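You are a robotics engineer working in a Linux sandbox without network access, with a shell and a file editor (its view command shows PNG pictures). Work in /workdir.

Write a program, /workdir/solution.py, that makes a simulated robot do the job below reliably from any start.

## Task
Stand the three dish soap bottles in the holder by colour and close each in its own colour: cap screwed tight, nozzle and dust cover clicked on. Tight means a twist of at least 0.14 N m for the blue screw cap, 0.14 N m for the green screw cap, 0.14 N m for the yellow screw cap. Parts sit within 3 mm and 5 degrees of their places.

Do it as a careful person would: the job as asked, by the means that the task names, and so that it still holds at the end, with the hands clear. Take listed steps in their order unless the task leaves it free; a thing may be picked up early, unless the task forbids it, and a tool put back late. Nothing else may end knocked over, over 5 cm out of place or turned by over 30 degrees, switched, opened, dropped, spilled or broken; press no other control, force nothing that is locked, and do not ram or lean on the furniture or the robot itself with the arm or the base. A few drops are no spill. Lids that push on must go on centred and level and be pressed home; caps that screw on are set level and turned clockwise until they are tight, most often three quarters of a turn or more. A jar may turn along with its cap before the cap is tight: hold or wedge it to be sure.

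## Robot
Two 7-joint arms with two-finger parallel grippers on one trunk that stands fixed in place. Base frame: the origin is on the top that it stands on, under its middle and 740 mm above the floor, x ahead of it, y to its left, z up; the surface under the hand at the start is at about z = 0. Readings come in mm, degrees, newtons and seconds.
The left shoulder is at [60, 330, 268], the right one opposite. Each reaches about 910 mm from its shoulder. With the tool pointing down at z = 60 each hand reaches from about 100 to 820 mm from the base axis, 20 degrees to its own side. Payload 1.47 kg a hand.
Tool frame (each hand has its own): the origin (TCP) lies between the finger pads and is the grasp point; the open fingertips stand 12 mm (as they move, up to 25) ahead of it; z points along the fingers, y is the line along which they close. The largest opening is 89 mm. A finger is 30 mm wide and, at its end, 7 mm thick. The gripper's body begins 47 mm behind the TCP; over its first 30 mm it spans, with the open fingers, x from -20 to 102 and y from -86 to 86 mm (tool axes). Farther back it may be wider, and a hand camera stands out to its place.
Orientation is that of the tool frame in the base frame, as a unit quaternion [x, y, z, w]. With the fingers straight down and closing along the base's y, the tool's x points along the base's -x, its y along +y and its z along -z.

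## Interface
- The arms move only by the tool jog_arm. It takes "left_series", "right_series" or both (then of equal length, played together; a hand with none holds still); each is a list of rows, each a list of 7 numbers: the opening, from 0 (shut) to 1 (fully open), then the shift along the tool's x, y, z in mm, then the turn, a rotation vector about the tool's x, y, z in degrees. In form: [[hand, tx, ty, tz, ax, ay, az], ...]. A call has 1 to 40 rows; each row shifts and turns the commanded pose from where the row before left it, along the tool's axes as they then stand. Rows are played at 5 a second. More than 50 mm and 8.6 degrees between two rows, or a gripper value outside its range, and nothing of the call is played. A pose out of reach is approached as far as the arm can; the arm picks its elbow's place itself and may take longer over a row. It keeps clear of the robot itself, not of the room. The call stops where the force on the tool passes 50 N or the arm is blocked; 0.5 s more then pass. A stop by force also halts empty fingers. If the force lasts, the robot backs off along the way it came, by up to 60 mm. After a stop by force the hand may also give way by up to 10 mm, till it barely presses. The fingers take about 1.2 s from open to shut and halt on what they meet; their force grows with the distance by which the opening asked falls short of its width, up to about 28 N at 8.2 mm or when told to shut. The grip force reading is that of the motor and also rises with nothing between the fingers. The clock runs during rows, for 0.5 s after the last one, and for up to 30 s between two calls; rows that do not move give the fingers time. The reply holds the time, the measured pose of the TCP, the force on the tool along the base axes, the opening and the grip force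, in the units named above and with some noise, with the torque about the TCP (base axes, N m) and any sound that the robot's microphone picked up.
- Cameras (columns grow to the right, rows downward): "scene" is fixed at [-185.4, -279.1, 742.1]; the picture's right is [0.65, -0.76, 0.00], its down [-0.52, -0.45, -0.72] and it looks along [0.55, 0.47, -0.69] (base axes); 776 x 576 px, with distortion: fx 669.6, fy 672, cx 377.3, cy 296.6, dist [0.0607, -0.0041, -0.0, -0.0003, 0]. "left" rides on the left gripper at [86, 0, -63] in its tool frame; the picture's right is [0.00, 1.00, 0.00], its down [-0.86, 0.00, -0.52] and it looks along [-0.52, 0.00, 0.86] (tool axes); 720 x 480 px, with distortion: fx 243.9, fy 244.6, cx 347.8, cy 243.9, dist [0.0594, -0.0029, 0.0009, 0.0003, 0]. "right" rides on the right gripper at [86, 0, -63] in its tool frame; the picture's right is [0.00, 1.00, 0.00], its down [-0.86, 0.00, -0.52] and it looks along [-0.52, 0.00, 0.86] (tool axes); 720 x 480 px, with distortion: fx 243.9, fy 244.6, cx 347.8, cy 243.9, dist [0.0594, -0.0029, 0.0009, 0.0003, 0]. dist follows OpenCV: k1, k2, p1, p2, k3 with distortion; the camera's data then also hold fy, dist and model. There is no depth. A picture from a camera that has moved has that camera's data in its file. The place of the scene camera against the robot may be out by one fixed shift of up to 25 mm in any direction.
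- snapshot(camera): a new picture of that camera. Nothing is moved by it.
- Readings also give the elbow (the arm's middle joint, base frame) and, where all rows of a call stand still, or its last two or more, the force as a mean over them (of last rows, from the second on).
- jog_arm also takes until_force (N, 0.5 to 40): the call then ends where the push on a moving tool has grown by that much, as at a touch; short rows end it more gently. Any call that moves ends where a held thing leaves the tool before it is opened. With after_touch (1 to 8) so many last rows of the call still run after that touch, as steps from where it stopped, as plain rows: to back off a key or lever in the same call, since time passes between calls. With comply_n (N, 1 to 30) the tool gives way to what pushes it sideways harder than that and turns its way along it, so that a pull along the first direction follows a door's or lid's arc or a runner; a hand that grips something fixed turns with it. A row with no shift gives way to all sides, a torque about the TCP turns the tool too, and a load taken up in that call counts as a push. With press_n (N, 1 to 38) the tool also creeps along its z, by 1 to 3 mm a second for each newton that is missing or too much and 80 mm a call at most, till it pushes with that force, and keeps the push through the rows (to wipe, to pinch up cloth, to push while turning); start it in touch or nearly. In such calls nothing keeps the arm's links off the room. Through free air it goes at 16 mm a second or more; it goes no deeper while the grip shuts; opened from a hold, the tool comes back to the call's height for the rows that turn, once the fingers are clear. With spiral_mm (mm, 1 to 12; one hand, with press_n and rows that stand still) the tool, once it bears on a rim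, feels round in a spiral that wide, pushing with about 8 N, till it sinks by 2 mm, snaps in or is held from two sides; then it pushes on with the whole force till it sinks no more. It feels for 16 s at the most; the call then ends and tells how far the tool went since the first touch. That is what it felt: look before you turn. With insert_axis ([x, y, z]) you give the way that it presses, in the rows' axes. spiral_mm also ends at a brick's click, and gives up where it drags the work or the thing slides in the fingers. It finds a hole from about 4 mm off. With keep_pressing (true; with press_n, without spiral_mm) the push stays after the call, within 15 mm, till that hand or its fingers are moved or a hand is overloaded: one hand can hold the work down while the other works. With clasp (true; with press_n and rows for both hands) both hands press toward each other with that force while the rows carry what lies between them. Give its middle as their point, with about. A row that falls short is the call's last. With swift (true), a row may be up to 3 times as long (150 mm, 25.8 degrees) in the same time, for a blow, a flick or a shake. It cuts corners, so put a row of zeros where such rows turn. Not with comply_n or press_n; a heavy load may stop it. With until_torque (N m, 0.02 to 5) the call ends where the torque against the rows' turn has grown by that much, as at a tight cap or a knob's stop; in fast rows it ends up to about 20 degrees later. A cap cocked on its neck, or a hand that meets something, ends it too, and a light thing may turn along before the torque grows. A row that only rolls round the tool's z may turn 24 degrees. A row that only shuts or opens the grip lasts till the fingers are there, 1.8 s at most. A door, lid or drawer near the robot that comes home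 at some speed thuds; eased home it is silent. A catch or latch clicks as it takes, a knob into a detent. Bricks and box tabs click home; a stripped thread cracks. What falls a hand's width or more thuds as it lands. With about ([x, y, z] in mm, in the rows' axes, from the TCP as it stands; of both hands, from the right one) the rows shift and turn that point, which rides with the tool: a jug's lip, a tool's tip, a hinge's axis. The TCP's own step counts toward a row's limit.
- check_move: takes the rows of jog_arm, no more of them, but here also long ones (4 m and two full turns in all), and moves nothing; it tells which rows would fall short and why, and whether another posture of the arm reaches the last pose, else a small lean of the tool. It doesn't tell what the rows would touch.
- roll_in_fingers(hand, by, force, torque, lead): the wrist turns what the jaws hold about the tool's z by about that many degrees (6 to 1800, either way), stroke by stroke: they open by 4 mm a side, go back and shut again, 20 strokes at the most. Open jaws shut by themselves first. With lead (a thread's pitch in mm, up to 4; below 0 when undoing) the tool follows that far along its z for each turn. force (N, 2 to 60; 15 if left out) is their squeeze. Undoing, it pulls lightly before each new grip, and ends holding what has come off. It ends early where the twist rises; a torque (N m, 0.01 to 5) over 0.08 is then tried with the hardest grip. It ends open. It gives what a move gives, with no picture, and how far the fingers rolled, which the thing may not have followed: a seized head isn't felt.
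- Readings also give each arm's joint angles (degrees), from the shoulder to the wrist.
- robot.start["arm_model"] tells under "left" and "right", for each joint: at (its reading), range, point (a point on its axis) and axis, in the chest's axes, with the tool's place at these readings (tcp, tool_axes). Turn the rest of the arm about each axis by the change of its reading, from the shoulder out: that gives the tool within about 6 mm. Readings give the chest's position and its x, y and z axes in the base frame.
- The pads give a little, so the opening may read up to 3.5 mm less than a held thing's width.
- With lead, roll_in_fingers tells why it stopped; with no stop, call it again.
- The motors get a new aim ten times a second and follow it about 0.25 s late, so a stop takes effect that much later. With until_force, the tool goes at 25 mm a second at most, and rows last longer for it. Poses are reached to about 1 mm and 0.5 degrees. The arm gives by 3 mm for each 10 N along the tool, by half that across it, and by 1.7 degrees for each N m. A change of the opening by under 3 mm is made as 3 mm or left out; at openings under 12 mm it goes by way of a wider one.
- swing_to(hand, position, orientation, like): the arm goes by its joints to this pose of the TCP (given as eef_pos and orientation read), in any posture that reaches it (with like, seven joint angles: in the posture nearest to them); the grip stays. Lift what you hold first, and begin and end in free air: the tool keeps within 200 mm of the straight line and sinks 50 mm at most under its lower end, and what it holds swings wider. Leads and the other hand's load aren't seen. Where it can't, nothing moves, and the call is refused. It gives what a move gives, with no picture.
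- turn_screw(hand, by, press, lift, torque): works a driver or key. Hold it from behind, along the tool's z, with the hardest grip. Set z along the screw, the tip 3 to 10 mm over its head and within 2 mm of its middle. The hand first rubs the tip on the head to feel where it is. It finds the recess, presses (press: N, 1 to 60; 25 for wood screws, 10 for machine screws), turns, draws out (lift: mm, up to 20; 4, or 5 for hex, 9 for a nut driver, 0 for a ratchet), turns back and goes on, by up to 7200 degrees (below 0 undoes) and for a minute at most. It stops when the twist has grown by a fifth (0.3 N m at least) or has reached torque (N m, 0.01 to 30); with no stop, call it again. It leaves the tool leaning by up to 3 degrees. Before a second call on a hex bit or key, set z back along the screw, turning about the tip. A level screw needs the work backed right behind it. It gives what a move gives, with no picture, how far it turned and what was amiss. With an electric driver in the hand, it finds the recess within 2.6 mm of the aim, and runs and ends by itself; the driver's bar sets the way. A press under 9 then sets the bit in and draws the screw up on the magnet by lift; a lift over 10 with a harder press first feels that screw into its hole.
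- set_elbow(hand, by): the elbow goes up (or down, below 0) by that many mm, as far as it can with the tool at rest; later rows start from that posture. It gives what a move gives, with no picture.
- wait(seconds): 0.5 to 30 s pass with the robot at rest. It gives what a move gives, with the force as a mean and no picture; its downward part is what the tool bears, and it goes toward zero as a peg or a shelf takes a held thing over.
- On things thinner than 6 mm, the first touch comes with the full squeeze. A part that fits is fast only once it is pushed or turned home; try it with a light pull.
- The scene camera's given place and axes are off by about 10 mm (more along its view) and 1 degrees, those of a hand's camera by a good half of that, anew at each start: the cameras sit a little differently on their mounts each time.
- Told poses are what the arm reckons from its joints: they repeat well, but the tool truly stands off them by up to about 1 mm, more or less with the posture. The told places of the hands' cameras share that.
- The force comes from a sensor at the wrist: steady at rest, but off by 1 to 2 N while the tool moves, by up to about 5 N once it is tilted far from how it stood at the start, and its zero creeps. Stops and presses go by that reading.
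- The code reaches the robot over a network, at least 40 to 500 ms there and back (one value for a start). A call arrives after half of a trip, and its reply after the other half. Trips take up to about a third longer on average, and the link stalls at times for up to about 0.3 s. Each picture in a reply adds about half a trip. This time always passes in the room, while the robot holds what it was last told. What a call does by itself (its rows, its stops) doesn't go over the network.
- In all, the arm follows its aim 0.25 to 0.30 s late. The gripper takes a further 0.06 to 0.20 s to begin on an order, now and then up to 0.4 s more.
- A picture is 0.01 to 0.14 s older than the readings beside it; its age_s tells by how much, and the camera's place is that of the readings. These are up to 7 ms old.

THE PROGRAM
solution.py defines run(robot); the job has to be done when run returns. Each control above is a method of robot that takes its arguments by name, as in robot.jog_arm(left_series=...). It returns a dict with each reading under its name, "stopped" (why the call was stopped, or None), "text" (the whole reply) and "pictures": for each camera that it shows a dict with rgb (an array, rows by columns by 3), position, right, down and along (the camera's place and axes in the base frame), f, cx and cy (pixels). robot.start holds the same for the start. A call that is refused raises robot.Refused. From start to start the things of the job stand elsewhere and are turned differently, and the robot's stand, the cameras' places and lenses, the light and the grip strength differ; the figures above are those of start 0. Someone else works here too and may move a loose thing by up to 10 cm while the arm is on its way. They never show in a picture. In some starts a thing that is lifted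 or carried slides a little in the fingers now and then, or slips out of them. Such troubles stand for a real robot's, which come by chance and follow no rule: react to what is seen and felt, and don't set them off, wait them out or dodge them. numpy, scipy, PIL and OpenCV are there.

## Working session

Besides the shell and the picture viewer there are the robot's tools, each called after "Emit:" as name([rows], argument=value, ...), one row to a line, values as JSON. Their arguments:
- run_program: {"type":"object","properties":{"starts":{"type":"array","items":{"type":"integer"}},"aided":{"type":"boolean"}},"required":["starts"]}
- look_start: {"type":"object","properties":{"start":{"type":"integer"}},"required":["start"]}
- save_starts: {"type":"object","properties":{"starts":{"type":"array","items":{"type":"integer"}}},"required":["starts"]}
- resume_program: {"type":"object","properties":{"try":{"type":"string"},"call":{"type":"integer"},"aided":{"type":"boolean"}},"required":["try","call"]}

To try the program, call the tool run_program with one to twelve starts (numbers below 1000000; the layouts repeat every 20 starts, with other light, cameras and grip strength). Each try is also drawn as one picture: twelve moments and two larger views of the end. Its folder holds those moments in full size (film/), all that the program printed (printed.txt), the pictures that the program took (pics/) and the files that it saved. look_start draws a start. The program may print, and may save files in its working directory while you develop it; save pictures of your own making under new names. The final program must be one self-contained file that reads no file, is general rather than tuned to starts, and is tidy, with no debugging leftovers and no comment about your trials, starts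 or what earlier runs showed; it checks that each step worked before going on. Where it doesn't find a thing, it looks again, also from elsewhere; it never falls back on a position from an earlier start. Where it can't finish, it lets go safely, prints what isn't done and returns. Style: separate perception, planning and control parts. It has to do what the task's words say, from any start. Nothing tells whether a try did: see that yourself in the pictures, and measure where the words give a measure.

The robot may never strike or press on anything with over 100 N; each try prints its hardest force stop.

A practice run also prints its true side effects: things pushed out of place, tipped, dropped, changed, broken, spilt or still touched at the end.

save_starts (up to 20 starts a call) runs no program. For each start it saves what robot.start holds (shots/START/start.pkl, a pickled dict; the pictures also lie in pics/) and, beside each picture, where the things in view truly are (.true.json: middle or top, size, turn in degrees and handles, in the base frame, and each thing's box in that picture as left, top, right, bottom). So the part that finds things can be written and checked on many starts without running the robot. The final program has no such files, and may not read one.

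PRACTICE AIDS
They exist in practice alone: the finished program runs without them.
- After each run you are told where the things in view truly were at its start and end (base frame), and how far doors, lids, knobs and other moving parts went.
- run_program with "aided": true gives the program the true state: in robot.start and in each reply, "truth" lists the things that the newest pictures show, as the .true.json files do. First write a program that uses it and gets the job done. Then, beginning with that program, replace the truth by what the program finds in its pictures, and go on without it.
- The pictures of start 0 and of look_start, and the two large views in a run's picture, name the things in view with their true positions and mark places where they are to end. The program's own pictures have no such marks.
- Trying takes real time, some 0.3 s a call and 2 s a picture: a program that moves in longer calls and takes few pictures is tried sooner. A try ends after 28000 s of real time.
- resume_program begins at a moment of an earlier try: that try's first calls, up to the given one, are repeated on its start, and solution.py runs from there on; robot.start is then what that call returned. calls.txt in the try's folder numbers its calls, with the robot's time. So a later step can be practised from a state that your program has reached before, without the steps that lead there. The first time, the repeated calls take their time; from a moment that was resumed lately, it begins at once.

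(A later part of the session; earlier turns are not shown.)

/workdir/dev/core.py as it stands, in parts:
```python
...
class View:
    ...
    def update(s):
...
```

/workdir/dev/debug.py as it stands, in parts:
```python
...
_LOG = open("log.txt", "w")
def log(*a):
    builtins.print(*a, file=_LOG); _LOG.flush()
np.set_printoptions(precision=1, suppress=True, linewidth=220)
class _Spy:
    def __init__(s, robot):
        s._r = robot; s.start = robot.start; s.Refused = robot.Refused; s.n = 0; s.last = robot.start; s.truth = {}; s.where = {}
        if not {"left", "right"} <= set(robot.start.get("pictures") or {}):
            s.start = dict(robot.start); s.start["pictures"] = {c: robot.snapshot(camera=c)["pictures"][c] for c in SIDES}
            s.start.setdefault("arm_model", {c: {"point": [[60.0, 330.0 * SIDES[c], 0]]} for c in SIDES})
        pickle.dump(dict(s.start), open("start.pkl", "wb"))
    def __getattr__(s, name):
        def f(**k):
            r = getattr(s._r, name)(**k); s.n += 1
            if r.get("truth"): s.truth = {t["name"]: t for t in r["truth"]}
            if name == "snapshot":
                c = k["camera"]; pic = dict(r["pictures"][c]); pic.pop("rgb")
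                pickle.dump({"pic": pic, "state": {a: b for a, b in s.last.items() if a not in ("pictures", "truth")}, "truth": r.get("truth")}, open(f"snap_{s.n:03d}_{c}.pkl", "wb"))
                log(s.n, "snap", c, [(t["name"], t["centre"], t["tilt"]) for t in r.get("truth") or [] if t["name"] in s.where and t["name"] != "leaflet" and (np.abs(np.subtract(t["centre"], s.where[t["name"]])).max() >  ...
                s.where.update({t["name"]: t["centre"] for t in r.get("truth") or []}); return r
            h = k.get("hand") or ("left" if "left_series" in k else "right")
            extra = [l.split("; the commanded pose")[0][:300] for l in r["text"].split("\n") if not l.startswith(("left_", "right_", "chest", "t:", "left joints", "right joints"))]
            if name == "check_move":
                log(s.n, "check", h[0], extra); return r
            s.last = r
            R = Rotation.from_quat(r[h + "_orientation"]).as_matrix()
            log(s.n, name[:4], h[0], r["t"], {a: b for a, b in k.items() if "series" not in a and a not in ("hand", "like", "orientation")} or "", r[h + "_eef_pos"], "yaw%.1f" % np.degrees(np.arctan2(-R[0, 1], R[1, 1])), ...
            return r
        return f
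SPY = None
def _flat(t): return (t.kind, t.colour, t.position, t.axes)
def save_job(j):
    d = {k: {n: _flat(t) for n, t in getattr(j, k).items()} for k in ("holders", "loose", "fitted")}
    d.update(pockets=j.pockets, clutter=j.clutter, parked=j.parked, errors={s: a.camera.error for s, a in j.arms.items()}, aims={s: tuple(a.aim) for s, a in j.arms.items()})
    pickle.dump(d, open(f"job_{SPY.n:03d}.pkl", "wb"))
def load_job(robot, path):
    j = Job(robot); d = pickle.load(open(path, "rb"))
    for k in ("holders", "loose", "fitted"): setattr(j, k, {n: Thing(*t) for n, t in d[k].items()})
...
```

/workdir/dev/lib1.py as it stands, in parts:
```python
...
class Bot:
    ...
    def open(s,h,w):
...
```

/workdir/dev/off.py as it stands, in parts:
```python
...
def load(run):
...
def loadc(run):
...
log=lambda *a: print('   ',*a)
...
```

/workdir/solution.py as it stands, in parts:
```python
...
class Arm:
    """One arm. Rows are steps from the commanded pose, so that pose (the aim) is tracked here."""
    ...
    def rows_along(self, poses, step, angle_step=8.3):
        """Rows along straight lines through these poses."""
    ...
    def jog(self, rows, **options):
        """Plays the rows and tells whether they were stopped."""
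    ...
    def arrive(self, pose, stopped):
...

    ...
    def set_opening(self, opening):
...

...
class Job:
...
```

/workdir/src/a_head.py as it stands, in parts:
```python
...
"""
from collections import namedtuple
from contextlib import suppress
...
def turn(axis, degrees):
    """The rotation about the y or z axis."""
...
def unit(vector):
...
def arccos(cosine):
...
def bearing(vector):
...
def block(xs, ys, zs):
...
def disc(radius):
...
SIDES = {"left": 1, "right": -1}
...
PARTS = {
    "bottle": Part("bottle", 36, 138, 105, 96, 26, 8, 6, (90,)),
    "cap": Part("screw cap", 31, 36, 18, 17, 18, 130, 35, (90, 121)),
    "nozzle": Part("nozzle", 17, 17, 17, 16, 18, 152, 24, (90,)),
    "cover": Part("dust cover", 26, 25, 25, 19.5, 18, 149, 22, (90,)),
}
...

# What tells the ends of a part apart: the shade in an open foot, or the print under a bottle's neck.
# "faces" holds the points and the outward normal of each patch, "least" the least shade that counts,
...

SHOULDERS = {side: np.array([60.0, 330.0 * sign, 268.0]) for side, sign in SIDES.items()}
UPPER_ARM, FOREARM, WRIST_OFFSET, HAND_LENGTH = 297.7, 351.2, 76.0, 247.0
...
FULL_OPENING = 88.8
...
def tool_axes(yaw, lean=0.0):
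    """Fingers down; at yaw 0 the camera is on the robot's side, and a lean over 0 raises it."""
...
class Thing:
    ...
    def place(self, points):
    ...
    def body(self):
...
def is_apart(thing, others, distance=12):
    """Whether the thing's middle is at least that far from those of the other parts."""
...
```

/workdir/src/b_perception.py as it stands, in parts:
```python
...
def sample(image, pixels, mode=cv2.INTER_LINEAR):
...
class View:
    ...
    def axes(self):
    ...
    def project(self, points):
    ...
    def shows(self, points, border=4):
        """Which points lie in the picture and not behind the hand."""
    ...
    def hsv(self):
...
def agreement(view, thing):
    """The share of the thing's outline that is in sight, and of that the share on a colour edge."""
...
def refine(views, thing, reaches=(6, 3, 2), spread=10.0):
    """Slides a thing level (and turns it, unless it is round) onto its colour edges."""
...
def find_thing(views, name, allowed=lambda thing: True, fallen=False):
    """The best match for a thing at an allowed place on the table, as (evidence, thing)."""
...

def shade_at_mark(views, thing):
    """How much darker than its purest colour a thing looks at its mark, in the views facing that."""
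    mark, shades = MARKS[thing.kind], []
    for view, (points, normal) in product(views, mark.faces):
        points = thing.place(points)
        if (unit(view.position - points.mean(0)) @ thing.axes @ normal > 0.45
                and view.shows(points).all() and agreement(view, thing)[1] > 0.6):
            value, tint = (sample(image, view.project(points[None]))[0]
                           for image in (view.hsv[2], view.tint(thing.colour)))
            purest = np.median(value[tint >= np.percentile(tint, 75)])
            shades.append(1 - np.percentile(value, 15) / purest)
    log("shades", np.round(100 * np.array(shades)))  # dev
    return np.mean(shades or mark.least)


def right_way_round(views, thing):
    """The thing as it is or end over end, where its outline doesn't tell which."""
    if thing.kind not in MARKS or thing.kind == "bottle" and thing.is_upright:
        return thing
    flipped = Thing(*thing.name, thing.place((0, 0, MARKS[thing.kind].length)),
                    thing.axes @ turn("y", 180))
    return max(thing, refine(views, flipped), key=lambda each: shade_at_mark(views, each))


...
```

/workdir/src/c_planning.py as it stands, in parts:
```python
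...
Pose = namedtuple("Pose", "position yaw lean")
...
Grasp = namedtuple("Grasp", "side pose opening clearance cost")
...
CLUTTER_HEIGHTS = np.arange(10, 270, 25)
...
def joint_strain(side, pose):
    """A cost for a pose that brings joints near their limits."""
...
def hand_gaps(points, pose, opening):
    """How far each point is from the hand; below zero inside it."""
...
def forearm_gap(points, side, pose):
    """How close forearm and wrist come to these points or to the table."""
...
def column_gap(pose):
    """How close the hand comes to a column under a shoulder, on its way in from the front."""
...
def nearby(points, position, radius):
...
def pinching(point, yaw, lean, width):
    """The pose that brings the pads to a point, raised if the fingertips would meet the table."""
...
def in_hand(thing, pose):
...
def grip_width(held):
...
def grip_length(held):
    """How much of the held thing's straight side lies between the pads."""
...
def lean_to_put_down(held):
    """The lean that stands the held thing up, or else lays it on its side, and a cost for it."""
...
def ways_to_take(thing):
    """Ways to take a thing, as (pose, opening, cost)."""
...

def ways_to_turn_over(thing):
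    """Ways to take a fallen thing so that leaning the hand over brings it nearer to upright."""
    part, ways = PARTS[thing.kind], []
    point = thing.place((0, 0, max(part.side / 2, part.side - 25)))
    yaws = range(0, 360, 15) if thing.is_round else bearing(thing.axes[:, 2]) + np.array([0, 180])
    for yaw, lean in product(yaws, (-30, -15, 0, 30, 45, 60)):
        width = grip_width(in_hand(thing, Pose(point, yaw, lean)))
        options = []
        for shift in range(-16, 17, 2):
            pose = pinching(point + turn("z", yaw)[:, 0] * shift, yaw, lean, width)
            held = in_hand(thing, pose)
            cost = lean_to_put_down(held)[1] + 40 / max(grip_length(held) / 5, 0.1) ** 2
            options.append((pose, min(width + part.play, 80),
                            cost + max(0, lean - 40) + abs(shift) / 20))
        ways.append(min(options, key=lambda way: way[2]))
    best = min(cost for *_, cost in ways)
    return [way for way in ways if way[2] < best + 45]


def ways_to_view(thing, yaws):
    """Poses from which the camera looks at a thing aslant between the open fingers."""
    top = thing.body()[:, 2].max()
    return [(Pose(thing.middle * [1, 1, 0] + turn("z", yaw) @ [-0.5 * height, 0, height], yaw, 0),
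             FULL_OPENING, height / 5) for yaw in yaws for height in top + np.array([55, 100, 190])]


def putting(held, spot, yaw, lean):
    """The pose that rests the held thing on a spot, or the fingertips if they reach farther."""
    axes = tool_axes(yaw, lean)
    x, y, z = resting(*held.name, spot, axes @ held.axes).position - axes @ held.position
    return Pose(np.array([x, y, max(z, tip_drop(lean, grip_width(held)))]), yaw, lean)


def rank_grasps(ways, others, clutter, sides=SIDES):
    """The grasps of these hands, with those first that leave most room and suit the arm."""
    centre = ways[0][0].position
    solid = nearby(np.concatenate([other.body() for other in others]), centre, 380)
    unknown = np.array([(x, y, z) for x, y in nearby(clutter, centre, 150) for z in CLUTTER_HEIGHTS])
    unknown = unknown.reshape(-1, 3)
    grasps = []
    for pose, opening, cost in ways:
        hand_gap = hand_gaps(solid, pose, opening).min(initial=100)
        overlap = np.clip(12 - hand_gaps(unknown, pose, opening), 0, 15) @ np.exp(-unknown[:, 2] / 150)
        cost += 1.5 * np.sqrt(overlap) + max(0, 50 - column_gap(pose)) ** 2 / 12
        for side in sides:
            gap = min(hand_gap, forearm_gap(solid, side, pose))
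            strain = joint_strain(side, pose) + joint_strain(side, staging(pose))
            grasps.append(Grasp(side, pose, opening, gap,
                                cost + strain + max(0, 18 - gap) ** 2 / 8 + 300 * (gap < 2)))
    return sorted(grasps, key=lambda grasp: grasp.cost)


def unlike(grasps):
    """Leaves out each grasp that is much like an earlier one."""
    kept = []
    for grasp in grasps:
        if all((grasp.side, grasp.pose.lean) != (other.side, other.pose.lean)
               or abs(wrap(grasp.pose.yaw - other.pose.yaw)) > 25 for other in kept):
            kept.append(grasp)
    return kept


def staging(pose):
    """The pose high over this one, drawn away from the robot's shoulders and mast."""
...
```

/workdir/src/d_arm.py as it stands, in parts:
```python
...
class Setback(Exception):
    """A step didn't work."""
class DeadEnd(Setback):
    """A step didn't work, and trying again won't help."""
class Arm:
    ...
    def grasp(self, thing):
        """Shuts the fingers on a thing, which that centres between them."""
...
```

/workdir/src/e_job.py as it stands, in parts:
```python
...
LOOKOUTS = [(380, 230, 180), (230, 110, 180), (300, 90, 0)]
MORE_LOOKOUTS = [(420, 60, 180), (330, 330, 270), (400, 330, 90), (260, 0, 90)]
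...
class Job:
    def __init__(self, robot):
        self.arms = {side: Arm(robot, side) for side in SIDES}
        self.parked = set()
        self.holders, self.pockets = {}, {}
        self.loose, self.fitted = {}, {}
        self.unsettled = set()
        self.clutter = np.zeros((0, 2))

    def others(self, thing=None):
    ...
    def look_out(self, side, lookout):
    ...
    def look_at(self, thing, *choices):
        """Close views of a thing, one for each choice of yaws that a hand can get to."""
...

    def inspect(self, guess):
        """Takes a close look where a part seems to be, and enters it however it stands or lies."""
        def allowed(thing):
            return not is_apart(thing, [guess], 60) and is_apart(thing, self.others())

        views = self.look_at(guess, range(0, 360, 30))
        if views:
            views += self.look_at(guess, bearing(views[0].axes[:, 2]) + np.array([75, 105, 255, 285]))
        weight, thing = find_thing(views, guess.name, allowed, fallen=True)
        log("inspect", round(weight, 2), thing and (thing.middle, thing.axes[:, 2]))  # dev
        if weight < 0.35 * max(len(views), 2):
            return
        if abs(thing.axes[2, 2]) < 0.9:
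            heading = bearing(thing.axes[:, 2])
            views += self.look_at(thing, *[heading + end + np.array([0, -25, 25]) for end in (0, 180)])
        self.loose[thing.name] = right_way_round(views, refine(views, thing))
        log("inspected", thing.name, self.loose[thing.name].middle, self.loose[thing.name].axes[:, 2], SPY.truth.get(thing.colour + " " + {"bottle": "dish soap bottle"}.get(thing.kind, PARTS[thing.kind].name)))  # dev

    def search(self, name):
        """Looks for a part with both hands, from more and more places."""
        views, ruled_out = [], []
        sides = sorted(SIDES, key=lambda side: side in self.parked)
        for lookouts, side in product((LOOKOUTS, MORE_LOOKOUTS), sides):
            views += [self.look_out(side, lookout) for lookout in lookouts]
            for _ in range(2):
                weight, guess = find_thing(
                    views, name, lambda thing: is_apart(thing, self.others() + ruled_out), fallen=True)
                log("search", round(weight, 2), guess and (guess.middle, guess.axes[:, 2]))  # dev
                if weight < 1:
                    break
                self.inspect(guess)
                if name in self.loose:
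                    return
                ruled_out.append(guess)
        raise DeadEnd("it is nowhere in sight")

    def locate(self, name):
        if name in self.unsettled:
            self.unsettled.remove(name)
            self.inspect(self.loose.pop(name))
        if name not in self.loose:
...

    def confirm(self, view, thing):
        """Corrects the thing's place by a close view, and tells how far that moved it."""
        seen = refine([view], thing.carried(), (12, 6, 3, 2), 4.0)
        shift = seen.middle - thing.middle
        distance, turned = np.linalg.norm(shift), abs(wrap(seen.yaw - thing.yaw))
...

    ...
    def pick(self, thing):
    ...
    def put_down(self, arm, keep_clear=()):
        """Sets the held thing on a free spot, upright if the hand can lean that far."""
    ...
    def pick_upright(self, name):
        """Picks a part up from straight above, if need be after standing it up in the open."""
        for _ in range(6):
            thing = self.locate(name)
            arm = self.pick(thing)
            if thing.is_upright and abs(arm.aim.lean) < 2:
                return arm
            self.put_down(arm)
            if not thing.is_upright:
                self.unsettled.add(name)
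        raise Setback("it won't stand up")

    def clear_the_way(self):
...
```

View /workdir/tmp/a.png

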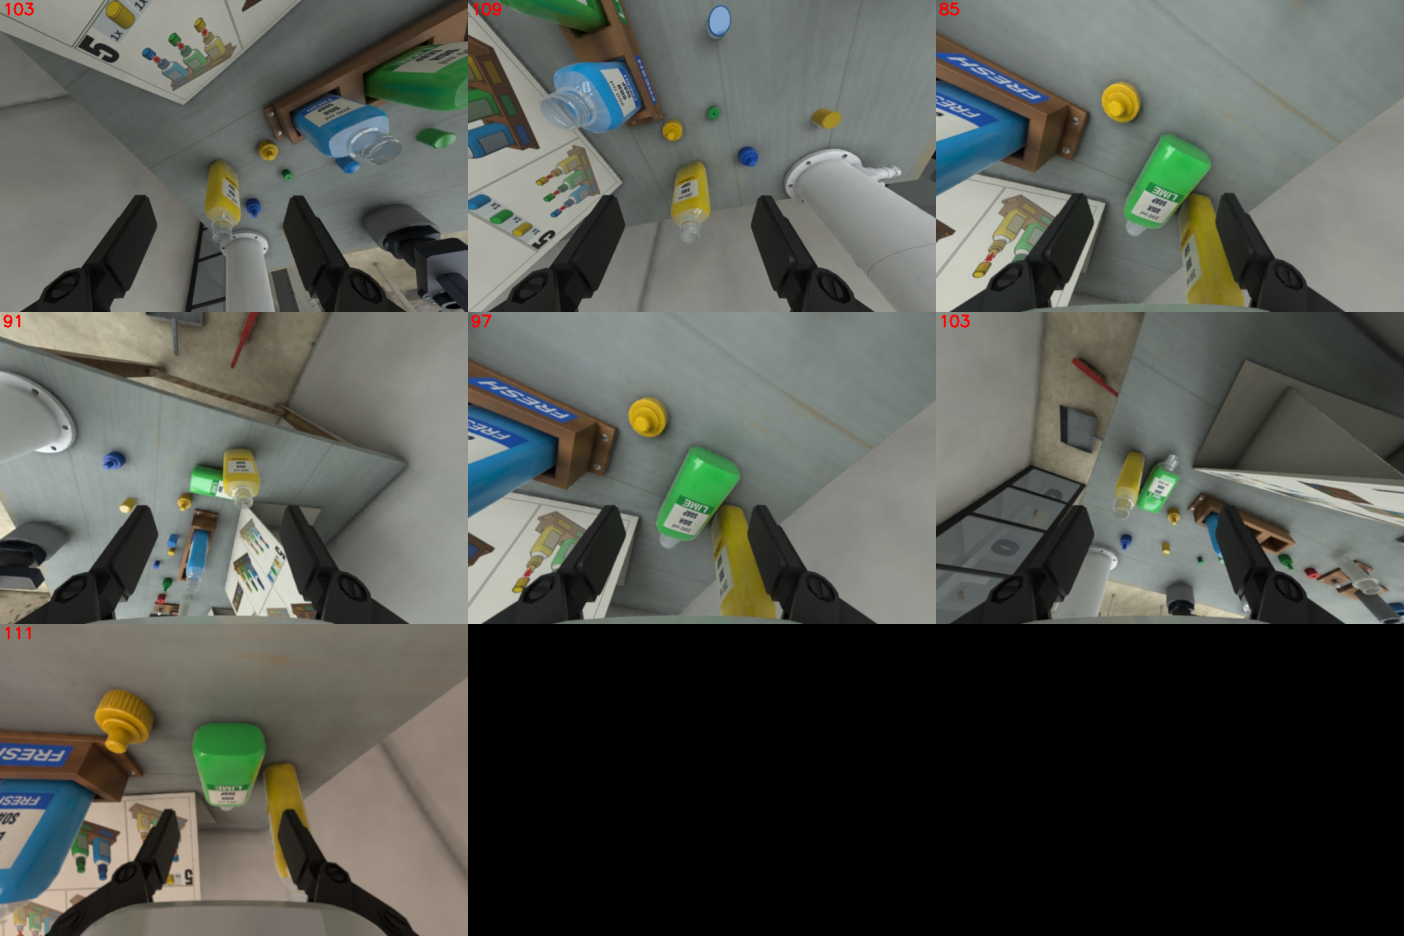

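```bash
cd /workdir && python3 - <<'EOF'
p='/workdir/src/a_head.py'; s=open(p).read()
a=s.index("# What tells the ends"); b=s.index("SHOULDERS = {side")
s=s[:a]+'''# What tells the ends of a part apart: the shade in an open foot, or the white label under a bottle's
# neck. "faces" holds the points and the outward normal of each patch, "least" the least strength that
# counts, and "length" that of the coloured part.
Mark = namedtuple("Mark", "faces least length")
MARKS = {
    "bottle": Mark([(block(np.linspace(-16, 16, 9), [18 * s], np.linspace(66, 88, 12)), (0, s, 0))
                    for s in (-1, 1)], 0.4, 113),
    "nozzle": Mark([(disc(6.8), (0, 0, -1))], 0.33, 17),
    "cover": Mark([(disc(9.5), (0, 0, -1))], 0.07, 25),
}

'''+s[b:]
open(p,'w').write(s)

p='/workdir/src/b_perception.py'; s=open(p).read()
a=s.index("def shade_at_mark"); b=s.index("def right_way_round")
s=s[:a]+'''def mark_strength(views, thing):
    """How white a bottle's label looks, or how shaded an open foot, in the views that face it."""
    mark, strengths = MARKS[thing.kind], []
    for view, (points, normal) in product(views, mark.faces):
        points = thing.place(points)
        if (unit(view.position - points.mean(0)) @ thing.axes @ normal > 0.45
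                and view.shows(points).all() and agreement(view, thing)[1] > 0.6):
            value, tint, purity = (sample(image, view.project(points[None]))[0] for image in (
                view.hsv[2], view.tint(thing.colour), view.purity(thing.colour)))
            shade = 1 - np.percentile(value, 15) / np.median(value[tint >= np.percentile(tint, 75)])
            strengths.append(np.mean(purity < 0.2) if thing.kind == "bottle" else shade)
    log("marks", np.round(100 * np.array(strengths)))  # dev
    return np.mean(strengths or mark.least)


'''+s[b:]
s=s.replace("shade_at_mark(","mark_strength(")
open(p,'w').write(s)

p='/workdir/src/c_planning.py'; s=open(p).read()
a=s.index("def ways_to_turn_over"); b=s.index("def putting(")
s=s[:a]+'''def ways_to_turn_over(thing):
    """Ways to take a fallen thing; those cost least after which leaning the hand stands it up."""
    part, ways = PARTS[thing.kind], []
    point = thing.place((0, 0, max(part.side / 2, part.side - 25)))
    yaws = bearing(thing.axes[:, 2]) + np.arange(0, 360, 20 if thing.is_round else 90)
    for yaw, lean in product(yaws, (-30, -15, 0, 30, 45, 60)):
        width = grip_width(in_hand(thing, Pose(point, yaw, lean)))
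        options = []
        for shift in range(-16, 17, 2):
            pose = pinching(point + turn("z", yaw)[:, 0] * shift, yaw, lean, width)
            held = in_hand(thing, pose)
            cost = lean_to_put_down(held)[1] + 1000 / max(grip_length(held), 1) ** 2
            options.append((pose, min(width + part.play, 80),
                            cost + max(0, lean - 40) + abs(shift) / 20))
        if width < 70:
            ways.append(min(options, key=lambda way: way[2]))
    return ways


def ways_to_view(thing, yaws):
    """Poses from which the camera looks at a small thing aslant between the open fingers."""
    return [(Pose(thing.middle * [1, 1, 0] + turn("z", yaw) @ [-0.5 * height, 0, height], yaw, 0),
             FULL_OPENING, height / 20) for yaw, height in product(yaws, (75, 120, 200, 310))]


'''+s[b:]
a=s.index("def rank_grasps"); b=s.index("def unlike")
s=s[:a]+'''def clutter_risk(clutter, pose, opening):
    """A cost for bringing the hand over unknown things, the more the lower it comes."""
    back = -tool_axes(pose.yaw, pose.lean)[:, 2]
    spots = nearby(clutter, pose.position + 150 * back, 130 + 150 * np.linalg.norm(back[:2]))
    points = np.c_[np.repeat(spots, len(CLUTTER_HEIGHTS), 0), np.tile(CLUTTER_HEIGHTS, len(spots))]
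    depths = np.clip(12 - hand_gaps(points, pose, opening), 0, 15)
    return 1.5 * np.sqrt(depths @ np.exp(-points[:, 2] / 150))


def rank_grasps(ways, others, clutter, sides=SIDES):
    """The grasps of these hands, with those first that leave most room and suit the arm."""
    solid = nearby(np.concatenate([other.body() for other in others]), ways[0][0].position, 380)
    grasps = []
    for pose, opening, cost in ways:
        hand_gap = hand_gaps(solid, pose, opening).min(initial=100)
        cost += clutter_risk(clutter, pose, opening) + max(0, 50 - column_gap(pose)) ** 2 / 12
        for side in sides:
            gap = min(hand_gap, forearm_gap(solid, side, pose))
            strain = joint_strain(side, pose) + joint_strain(side, staging(pose))
            grasps.append(Grasp(side, pose, opening, gap,
                                cost + strain + max(0, 18 - gap) ** 2 / 8 + 300 * (gap < 2)))
    return sorted(grasps, key=lambda grasp: grasp.cost)


def blocker(thing, loose, others, clutter):
    """The loose neighbour that has to go before a hand can get at the thing, if there is one."""
    ways = ways_to_take(thing)
    if rank_grasps(ways, others, clutter)[0].clearance > 3:
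        return None
    best = rank_grasps(ways, [other for other in others if other not in loose], clutter)[0]
    gaps = {other: hand_gaps(other.body(), best.pose, best.opening).min() for other in loose}
    return min((other for other in gaps if gaps[other] < 8), key=gaps.get, default=None)


'''+s[b:]
open(p,'w').write(s)

p='/workdir/src/e_job.py'; s=open(p).read()
a=s.index("    def inspect("); b=s.index("    def confirm(")
s=s[:a]+'''    def inspect(self, guess):
        """Takes a close look where a small part seems to be, and enters it however it rests."""
        def allowed(thing):
            return not is_apart(thing, [guess], 60) and is_apart(thing, self.others())

        views = self.look_at(guess, range(0, 360, 30))
        if views:
            views += self.look_at(guess, bearing(views[0].axes[:, 2]) + np.array([75, 105, 255, 285]))
        weight, thing = find_thing(views, guess.name, allowed, fallen=True)
        log("inspect", round(weight, 2), thing and (thing.middle, thing.axes[:, 2]))  # dev
        if weight < 0.7:
            return
        if abs(thing.axes[2, 2]) < 0.9:
            heading = bearing(thing.axes[:, 2])
            views += self.look_at(thing, *[heading + end + np.array([0, -25, 25]) for end in (0, 180)])
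        self.loose[thing.name] = right_way_round(views, refine(views, thing))

    def search(self, name):
        """Looks for a part with both hands, from more places each time that it is lost."""
        views, ruled_out = [], []
        sides = sorted(SIDES, key=lambda side: side in self.parked)
        self.searches[name] += 1
        for stage, (lookouts, side) in enumerate(product((LOOKOUTS, MORE_LOOKOUTS), sides), 1):
            views += [self.look_out(side, lookout) for lookout in lookouts]
            while stage >= min(self.searches[name], 4) and len(ruled_out) < 2 * stage:
                weight, guess = find_thing(
                    views, name, lambda thing: is_apart(thing, self.others() + ruled_out), fallen=True)
                log("search", round(weight, 2), guess and (guess.middle, guess.axes[:, 2]))  # dev
                if weight < 1:
                    break
                if guess.kind == "bottle":
                    self.loose[name] = right_way_round(views, guess)
                else:
                    self.inspect(guess)
                if name in self.loose:
                    return
                ruled_out.append(guess)
        raise DeadEnd("it is nowhere in sight")

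    def locate(self, name):
        if name in self.unsettled:
            self.unsettled.remove(name)
            guess = self.loose.pop(name)
            if guess.kind != "bottle":
                self.inspect(guess)
        if name not in self.loose:
            self.search(name)
        log_truth(self.loose[name])  # dev
        return self.loose[name]

'''+s[b:]
s=s.replace("        self.unsettled = set()\n","        self.unsettled, self.searches = set(), Counter()\n")
s=s.replace('''        for _ in range(6):
            thing = self.locate(name)
            arm = self.pick(thing)
            if thing.is_upright and abs(arm.aim.lean) < 2:
                return arm
            self.put_down(arm)
            if not thing.is_upright:
                self.unsettled.add(name)
        raise Setback("it won't stand up")
''','''        for _ in range(7):
            thing = self.locate(name)
            loose = [other for other in self.loose.values() if other is not thing]
            neighbour = blocker(thing, loose, self.others(thing), self.clutter)
            first = self.locate(neighbour.name) if neighbour else thing
            arm = self.pick(first)
            if first is thing and thing.is_upright and abs(arm.aim.lean) < 2:
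                return arm
            self.put_down(arm)
            if not first.is_upright:
                self.unsettled.add(first.name)
        raise Setback("it won't stand up")
''')
open(p,'w').write(s)
p='/workdir/src/a_head.py'; s=open(p).read()
s=s.replace("from collections import namedtuple","from collections import Counter, namedtuple")
open(p,'w').write(s)
p='/workdir/dev/debug.py'; s=open(p).read()
s=s.replace("SPY = None\n",'''SPY = None
_SEEN = set()
def log_truth(t):
    if id(t) in _SEEN or not SPY.searching: return
    _SEEN.add(id(t)); SPY.searching = False
    r = SPY.where_all.get(t.colour + " " + {"bottle": "dish soap bottle"}.get(t.kind, PARTS[t.kind].name))
    log("located", t.name, t.middle, "tilt %.0f dir %.0f" % (arccos(t.axes[2, 2]), bearing(t.axes[:, 2])), "true", r and (r["centre"], r["tilt"], r["yaw"]))
''')
s=s.replace('''def log(*a):
''','''def log(*a):
    if a[0] in ("search", "inspect"): SPY.searching = True
''')
s=s.replace("s.truth = {}; s.where = {}","s.truth = {}; s.where = {}; s.where_all = {}; s.searching = False")
s=s.replace('''            if name == "snapshot":
''','''            if name == "snapshot":
                s.where_all.update({t["name"]: t for t in r.get("truth") or []})
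''')
open(p,'w').write(s)
EOF
./build.sh
cat > tmp/t.py <<'EOF'
exec(open('/workdir/dev/off.py').read())
V,T=loadc('runs/023_start4'); 
for ns in [(77,79,81),(226+1,229,231),(219,221,223,227,229,231)]:
    vs=[v for v in V if v.n in ns]; t0=time.time()
    w,th=find_thing(vs,('bottle','green'),fallen=True); r=right_way_round(vs,th); print(len(vs),w,th.middle,r.middle,r.axes[:,2],time.time()-t0)
d=pickle.load(open(sorted(glob.glob('runs/023_start4/job_*.pkl'))[3],'rb'))
loose=[Thing(*t) for t in d['loose'].values()]; others=loose+[Thing(*t) for t in d['fitted'].values()]+[Thing(*d['holders']['left'])]
t0=time.time(); b=blocker(r,loose,others,d['clutter']); print(b and b.name,time.time()-t0)
for g in rank_grasps(ways_to_take(r),[o for o in others if o is not b],d['clutter'])[:6]: print(g)
t0=time.time(); th=loose[0]; rank_grasps(ways_to_take(th),[o for o in others if o is not th],d['clutter']); print(th.name,time.time()-t0)
EOF
python3 tmp/t.py
```

```text
1551 solution.py
    marks [100. 100.]
    marks [0. 1. 0.]
3 3.0 [407.83 291.8   18.  ] [407.83 291.8   18.  ] [1.   0.05 0.  ] 0.43135881423950195
    marks [100. 100.]
    marks [0. 0. 0.]
3 3.0 [407.63 291.92  18.  ] [407.63 291.92  18.  ] [1.   0.05 0.  ] 0.40100836753845215
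    marks [100. 100. 100.]
    marks [0. 0. 0. 0.]
6 3.4910371318822024 [405.84 292.29  18.  ] [405.84 292.29  18.  ] [1.   0.06 0.  ] 0.7245047092437744
('bottle', 'yellow') 1.2274014949798584
Grasp(side='left', pose=Pose(position=array([421.46, 293.18,  28.93]), yaw=np.float64(183.25752809176217), lean=-30), opening=80, clearance=np.float64(54.615673096382615), cost=np.float64(99.07178671319366))
Grasp(side='left', pose=Pose(position=array([416.82, 292.92,  27.28]), yaw=np.float64(183.25752809176217), lean=0), opening=80, clearance=np.float64(47.553601460411635), cost=np.float64(111.89739103981069))
Grasp(side='left', pose=Pose(position=array([419.22, 293.06,  27.44]), yaw=np.float64(183.25752809176217), lean=-15), opening=80, clearance=np.float64(51.11460763608196), cost=np.float64(136.5077854936153))
Grasp(side='left', pose=Pose(position=array([414.42, 292.78,  27.44]), yaw=np.float64(3.257528091762164), lean=-15), opening=80, clearance=np.float64(44.46406223720857), cost=np.float64(201.05625224184303))
Grasp(side='right', pose=Pose(position=array([410.27, 292.55,  28.66]), yaw=np.float64(183.25752809176217), lean=45), opening=80, clearance=np.float64(25.642462095497038), cost=np.float64(226.72478733170567))
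Grasp(side='right', pose=Pose(position=array([412.19, 292.66,  28.93]), yaw=np.float64(3.257528091762164), lean=-30), opening=80, clearance=np.float64(35.11313162923662), cost=np.float64(227.16259161061845))
('cover', 'blue') 1.5018422603607178/workdir/src/a_head.py:125: RuntimeWarning: invalid value encountered in sqrt
  return np.sqrt(55.0 ** 2 - (opening / 2 - 9.0) ** 2) - 30.3
```

```bash
cd /workdir && python3 - <<'EOF'
p='/workdir/src/c_planning.py'; s=open(p).read()
s=s.replace('''        options = []
        for shift in range(-16, 17, 2):''','''        if width > 70:
            continue
        options = []
        for shift in range(-16, 17, 2):''')
s=s.replace('''        if width < 70:
            ways.append(min(options, key=lambda way: way[2]))''','''        ways.append(min(options, key=lambda way: way[2]))''')
open(p,'w').write(s)
EOF
grep -h -B3 "SETBACK.*slipped" runs/023_start{4,5}/log.txt | grep -v "^held\|snap" | cut -c1-260
cat > dev/drop_job.py <<'EOF'


# fault injection: let parts fall out of the fingers during the carry
_rng = None; _dropped = set(); DROP_SHARE = 0.5
_follow, _bring = Arm.follow, Job.bring
def _bring2(self, arm):
    global _rng
    if _rng is None: _rng = np.random.default_rng(int(abs(arm.camera.error[:3] @ [1e3, 1e4, 1e5])))
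    name = arm.held.name
    if name not in _dropped:
        _dropped.add(name)
        if _rng.random() < DROP_SHARE:
            def follow(*poses):
                del arm.follow
                rows = arm.rows_along(poses, arm.pace); k = int(_rng.integers(2, min(11, len(rows) - 2)))
                rows = rows[:k + 2]
                for r in rows[k:]: r[0] = (arm.opening + 7) / FULL_OPENING
                arm.jog(rows); arm.set_opening(0); log("DROPPED", name, "row", k, arm.position)
                arm.arrive(poses[-1], True)
            arm.follow = follow
    return _bring(self, arm)
Job.bring = _bring2
EOF
cat src/[a-e]_*.py dev/drop_job.py dev/debug.py > solution.py; python3 -m py_compile solution.py
```

```text
71 jog_ l 148.2  [312.3, 287.3, 107.1] yaw92.4 F [0.0, 0.2, 0.5] Tz 0.01 w 36.1 28.2 q [11, -33, -2, 168, -2, 45, -77] 
72 jog_ l 150.7  [328.1, 239.6, 277.7] yaw91.9 F [0.1, 0.1, 0.0] Tz -0.01 w 0.0 12.4 q [14, -39, 4, 142, 2, 77, -72] ['heard: thud', 'stopped in row 11 (left hand): the held thing left the tool']
SETBACK green bottle it slipped out of the fingers
--
89 jog_ l 193.2  [299.3, 253.8, 107.3] yaw-167.1 F [0.0, -0.1, 0.6] Tz 0.0 w 35.9 27.9 q [16, -35, 1, 169, 1, 46, 29] 
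90 jog_ l 194.8  [298.4, 253.5, 205.2] yaw-167.3 F [0.0, 0.0, 0.1] Tz 0.0 w 0.0 13.1 q [16, -46, 2, 158, 1, 68, 29] ['stopped in row 6 (left hand): the held thing left the tool']
SETBACK yellow bottle it slipped out of the fingers
--
195 jog_ r 425.5  [299.3, -219.9, 29.4] yaw-179.8 F [-0.1, -0.5, 0.3] Tz 0.01 w 30.9 27.7 q [23, -12, 2, 170, 2, 22, 23] 
196 jog_ r 429.1  [321.5, -99.3, 220.5] yaw-130.8 F [0.1, -0.8, 0.0] Tz 0.01 w 0.0 13.1 q [39, -23, 2, 140, 1, 63, -8] ['heard: thud, thud', 'stopped in row 16 (right hand): the held thing left the tool']
SETBACK green screw cap it slipped out of the fingers
```

Emit:
run_program(starts=[4,10,15,16], aided=true)

```text
start 4: the program ran to its end; ended at 1229 s after 636 calls; force stops 0; side effects: none; picture: runs/024_start4/film.png
truly, at the start (base frame, mm): blue dish soap bottle middle [429.0, -148.0, 69.0], turned -94.0 degrees; green dish soap bottle middle [312.0, 287.0, 69.0], turned -88.0 degrees; yellow dish soap bottle middle [419.0, 355.0, 69.0], turned 16.0 degrees; blue screw cap middle [186.0, 284.0, 18.0], turned 6.0 degrees; blue nozzle middle [287.0, -67.0, 9.0], turned 145.0 degrees; blue dust cover middle [322.0, 67.0, 13.0], turned -161.0 degrees; green screw cap middle [330.0, -167.0, 18.0], turned 24.0 degrees; green nozzle middle [201.0, 44.0, 9.0], turned -110.0 degrees; green dust cover middle [254.0, 3.0, 13.0], turned 31.0 degrees; yellow screw cap middle [333.0, 215.0, 18.0], turned 174.0 degrees; yellow nozzle middle [325.0, 13.0, 9.0], turned 15.0 degrees; yellow dust cover middle [208.0, 170.0, 13.0], turned 160.0 degrees; leaflet middle [595.0, 54.0, 133.0], turned -80.0 degrees; pump barrel middle [410.0, -285.0, 42.0], turned -90.0 degrees; ball cage middle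 [320.0, -285.0, 9.0], turned -90.0 degrees; gasket middle [387.0, -375.0, 19.0], turned -90.0 degrees
truly, at the end (base frame, mm): blue dish soap bottle middle [322.0, -156.0, 18.0], turned -89.0 degrees; green dish soap bottle middle [390.0, 50.0, 77.0], turned -90.0 degrees; yellow dish soap bottle middle [390.0, -35.0, 77.0], turned -90.0 degrees; blue screw cap middle [186.0, 284.0, 18.0], turned 6.0 degrees; blue nozzle middle [287.0, -67.0, 9.0], turned 145.0 degrees; blue dust cover middle [322.0, 67.0, 13.0], turned -161.0 degrees; green screw cap middle [390.0, 50.0, 148.0], turned -178.0 degrees; green nozzle middle [390.0, 50.0, 161.0], turned -147.0 degrees; green dust cover middle [390.0, 50.0, 161.0], turned 80.0 degrees; yellow screw cap middle [390.0, -35.0, 148.0], turned 173.0 degrees; yellow nozzle middle [350.0, 59.0, 9.0], turned -67.0 degrees; yellow dust cover middle [208.0, 170.0, 13.0], turned 160.0 degrees; piston middle [410.0, -610.0, 38.0], turned -90.0 degrees; leaflet middle [619.0, -540.0, 133.0], turned -90.0 degrees; gasket middle [387.0, -375.0, 19.0], turned -90.0 degrees; valve ball middle [325.0, -375.0, 19.0], turned -90.0 degrees
blue bottle: it slipped out of the fingers
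blue bottle: it isn't where it was
blue bottle: it isn't where it was
blue bottle: it isn't where it was
blue bottle: it isn't where it was
blue bottle: it isn't where it was
yellow bottle: it slipped out of the fingers
green screw cap: it isn't where it was
green screw cap: it slipped out of the fingers
yellow screw cap: it slipped out of the fingers
yellow nozzle: the fingers met something
yellow nozzle: the fingers met something
yellow nozzle: it slipped out of the fingers
yellow nozzle: it is nowhere in sight
green dust cover: it slipped out of the fingers
Not done: blue bottle, blue screw cap, blue nozzle, yellow nozzle, blue dust cover, yellow dust cover

start 10: the program ran to its end; ended at 1077 s after 522 calls; force stops 0; side effects: dp barrel tipped; dp barrel was pushed out of place; dp cage was pushed out of place; picture: runs/024_start10/film.png
truly, at the start (base frame, mm): blue dish soap bottle middle [374.0, -205.0, 69.0], turned -21.0 degrees; green dish soap bottle middle [396.0, 251.0, 69.0], turned 71.0 degrees; yellow dish soap bottle middle [376.0, 372.0, 69.0], turned -17.0 degrees; blue screw cap middle [268.0, 346.0, 18.0], turned -20.0 degrees; blue nozzle middle [268.0, 58.0, 9.0], turned 71.0 degrees; blue dust cover middle [218.0, 101.0, 13.0], turned -7.0 degrees; green screw cap middle [270.0, -126.0, 18.0], turned 98.0 degrees; green nozzle middle [175.0, 169.0, 9.0], turned -105.0 degrees; green dust cover middle [182.0, -20.0, 13.0], turned 167.0 degrees; yellow screw cap middle [301.0, 269.0, 18.0], turned 166.0 degrees; yellow nozzle middle [271.0, 2.0, 9.0], turned -140.0 degrees; yellow dust cover middle [48.0, 150.0, 13.0], turned 8.0 degrees; leaflet middle [566.0, 92.0, 133.0], turned -91.0 degrees; pump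 barrel middle [360.0, -285.0, 42.0], turned -90.0 degrees; ball cage middle [270.0, -285.0, 9.0], turned -90.0 degrees; gasket middle [337.0, -375.0, 19.0], turned -90.0 degrees
truly, at the end (base frame, mm): blue dish soap bottle middle [309.0, -279.0, 19.0], turned -21.0 degrees; green dish soap bottle middle [340.0, 50.0, 77.0], turned -92.0 degrees; yellow dish soap bottle middle [340.0, 141.0, 109.0], turned -57.0 degrees; blue screw cap middle [268.0, 346.0, 18.0], turned -20.0 degrees; blue nozzle middle [268.0, 58.0, 9.0], turned 71.0 degrees; blue dust cover middle [218.0, 101.0, 13.0], turned -7.0 degrees; green screw cap middle [340.0, 50.0, 148.0], turned -33.0 degrees; green nozzle middle [340.0, 50.0, 161.0], turned -94.0 degrees; green dust cover middle [340.0, 50.0, 161.0], turned -95.0 degrees; yellow screw cap middle [301.0, 269.0, 18.0], turned 166.0 degrees; yellow nozzle middle [271.0, 2.0, 9.0], turned -140.0 degrees; yellow dust cover middle [48.0, 150.0, 13.0], turned 8.0 degrees; piston middle [360.0, -610.0, 38.0], turned -90.0 degrees; leaflet middle [569.0, -540.0, 133.0], turned -90.0 degrees; gasket middle [337.0, -375.0, 19.0], turned -90.0 degrees; valve ball middle [275.0, -375.0, 19.0], turned -90.0 degrees
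blue bottle: it slipped out of the fingers
blue bottle: it isn't where it was
blue bottle: it isn't where it was
blue bottle: it isn't where it was
blue bottle: it isn't where it was
blue bottle: it isn't where it was
green bottle: it slipped out of the fingers
yellow bottle: it slipped out of the fingers
yellow bottle: it is nowhere in sight
green nozzle: it slipped out of the fingers
green nozzle: the right arm didn't get through
green dust cover: it slipped out of the fingers
Not done: blue bottle, yellow bottle, blue screw cap, yellow screw cap, blue nozzle, yellow nozzle, blue dust cover, yellow dust cover

start 15: the program ran to its end; ended at 928 s after 468 calls; force stops 0; side effects: none; picture: runs/024_start15/film.png
truly, at the start (base frame, mm): blue dish soap bottle middle [434.0, -181.0, 69.0], turned -55.0 degrees; green dish soap bottle middle [365.0, 198.0, 69.0], turned 85.0 degrees; yellow dish soap bottle middle [259.0, 365.0, 69.0], turned -163.0 degrees; blue screw cap middle [238.0, 278.0, 18.0], turned -177.0 degrees; blue nozzle middle [322.0, -172.0, 9.0], turned 58.0 degrees; blue dust cover middle [97.0, 0.0, 13.0], turned -108.0 degrees; green screw cap middle [269.0, -162.0, 18.0], turned -3.0 degrees; green nozzle middle [196.0, 97.0, 9.0], turned -82.0 degrees; green dust cover middle [210.0, -17.0, 13.0], turned -164.0 degrees; yellow screw cap middle [238.0, 218.0, 18.0], turned 105.0 degrees; yellow nozzle middle [256.0, 60.0, 9.0], turned -81.0 degrees; yellow dust cover middle [291.0, 217.0, 13.0], turned -58.0 degrees; leaflet middle [570.0, 108.0, 133.0], turned -92.0 degrees; pump barrel middle [360.0, -335.0, 42.0], turned -90.0 degrees; ball cage middle [270.0, -335.0, 9.0], turned -90.0 degrees; gasket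 middle [337.0, -425.0, 19.0], turned -90.0 degrees
truly, at the end (base frame, mm): blue dish soap bottle middle [340.0, 85.0, 77.0], turned 90.0 degrees; green dish soap bottle middle [340.0, 0.0, 77.0], turned -90.0 degrees; yellow dish soap bottle middle [214.0, 353.0, 28.0], turned 6.0 degrees; blue screw cap middle [340.0, 85.0, 148.0], turned -27.0 degrees; blue dust cover middle [340.0, 85.0, 161.0], turned 14.0 degrees; green screw cap middle [340.0, 0.0, 148.0], turned 97.0 degrees; green dust cover middle [340.0, 0.0, 161.0], turned -127.0 degrees; yellow screw cap middle [238.0, 218.0, 18.0], turned 105.0 degrees; yellow nozzle middle [256.0, 60.0, 9.0], turned -81.0 degrees; yellow dust cover middle [291.0, 217.0, 13.0], turned -58.0 degrees; leaflet middle [569.0, -590.0, 133.0], turned -90.0 degrees; piston middle [360.0, -660.0, 38.0], turned -90.0 degrees; gasket middle [337.0, -425.0, 19.0], turned -90.0 degrees; valve ball middle [275.0, -425.0, 19.0], turned -90.0 degrees; pump barrel middle [360.0, -335.0, 42.0], turned -90.0 degrees
yellow bottle: it slipped out of the fingers
yellow bottle: it isn't where it was
yellow bottle: it has shifted
yellow bottle: it isn't where it was
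yellow bottle: it has shifted
yellow bottle: it isn't where it was
blue dust cover: it slipped out of the fingers
green dust cover: it slipped out of the fingers
Not done: yellow bottle, yellow screw cap, yellow nozzle, yellow dust cover

start 16: the program ran to its end; ended at 1331 s after 716 calls; force stops 0; side effects: none; picture: runs/024_start16/film.png
truly, at the start (base frame, mm): blue dish soap bottle middle [254.0, -236.0, 69.0], turned 78.0 degrees; green dish soap bottle middle [355.0, 209.0, 69.0], turned 125.0 degrees; yellow dish soap bottle middle [410.0, 311.0, 69.0], turned -87.0 degrees; blue screw cap middle [222.0, 288.0, 18.0], turned -97.0 degrees; blue nozzle middle [169.0, -112.0, 9.0], turned 9.0 degrees; blue dust cover middle [226.0, 114.0, 13.0], turned 75.0 degrees; green screw cap middle [238.0, -97.0, 18.0], turned 133.0 degrees; green nozzle middle [195.0, 159.0, 9.0], turned -17.0 degrees; green dust cover middle [155.0, 29.0, 13.0], turned -134.0 degrees; yellow screw cap middle [265.0, 195.0, 18.0], turned -33.0 degrees; yellow nozzle middle [237.0, 4.0, 9.0], turned -122.0 degrees; pump barrel middle [360.0, -335.0, 42.0], turned -90.0 degrees; leaflet middle [556.0, 84.0, 133.0], turned -89.0 degrees; ball cage middle [270.0, -335.0, 9.0], turned -90.0 degrees; gasket middle [337.0, -425.0, 19.0], turned -90.0 degrees; valve ball middle [275.0, -425.0, 19.0], turned -90.0 degrees
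truly, at the end (base frame, mm): blue dish soap bottle middle [341.0, 85.0, 77.0], turned 90.0 degrees; green dish soap bottle middle [340.0, 0.0, 77.0], turned 89.0 degrees; yellow dish soap bottle middle [341.0, -85.0, 77.0], turned -90.0 degrees; blue screw cap middle [263.0, 237.0, 13.0], turned 137.0 degrees; blue nozzle middle [169.0, -112.0, 9.0], turned 9.0 degrees; blue dust cover middle [226.0, 114.0, 13.0], turned 75.0 degrees; green screw cap middle [340.0, 0.0, 148.0], turned -48.0 degrees; green nozzle middle [226.0, 168.0, 9.0], turned 18.0 degrees; green dust cover middle [155.0, 29.0, 13.0], turned -134.0 degrees; yellow screw cap middle [265.0, 194.0, 18.0], turned -31.0 degrees; yellow nozzle middle [237.0, 4.0, 9.0], turned -122.0 degrees; yellow dust cover middle [101.0, 76.0, 13.0], turned 116.0 degrees; leaflet middle [569.0, -590.0, 133.0], turned -90.0 degrees; piston middle [360.0, -660.0, 38.0], turned -90.0 degrees; gasket middle [337.0, -425.0, 19.0], turned -90.0 degrees; valve ball middle [275.0, -425.0, 19.0], turned -90.0 degrees
green bottle: it slipped out of the fingers
blue screw cap: it slipped out of the fingers
blue screw cap: it isn't where it was
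blue screw cap: it isn't where it was
blue screw cap: it is nowhere in sight
yellow screw cap: the fingers met something
yellow screw cap: the fingers met something
yellow screw cap: the fingers met something
yellow screw cap: the fingers met something
yellow screw cap: the fingers met something
yellow screw cap: the fingers met something
green nozzle: it slipped out of the fingers
green nozzle: it isn't where it was
green nozzle: it isn't where it was
green nozzle: it isn't where it was
green nozzle: it isn't where it was
green nozzle: it isn't where it was
Not done: blue screw cap, yellow screw cap, blue nozzle, green nozzle, yellow nozzle, blue dust cover, green dust cover, yellow dust cover
```

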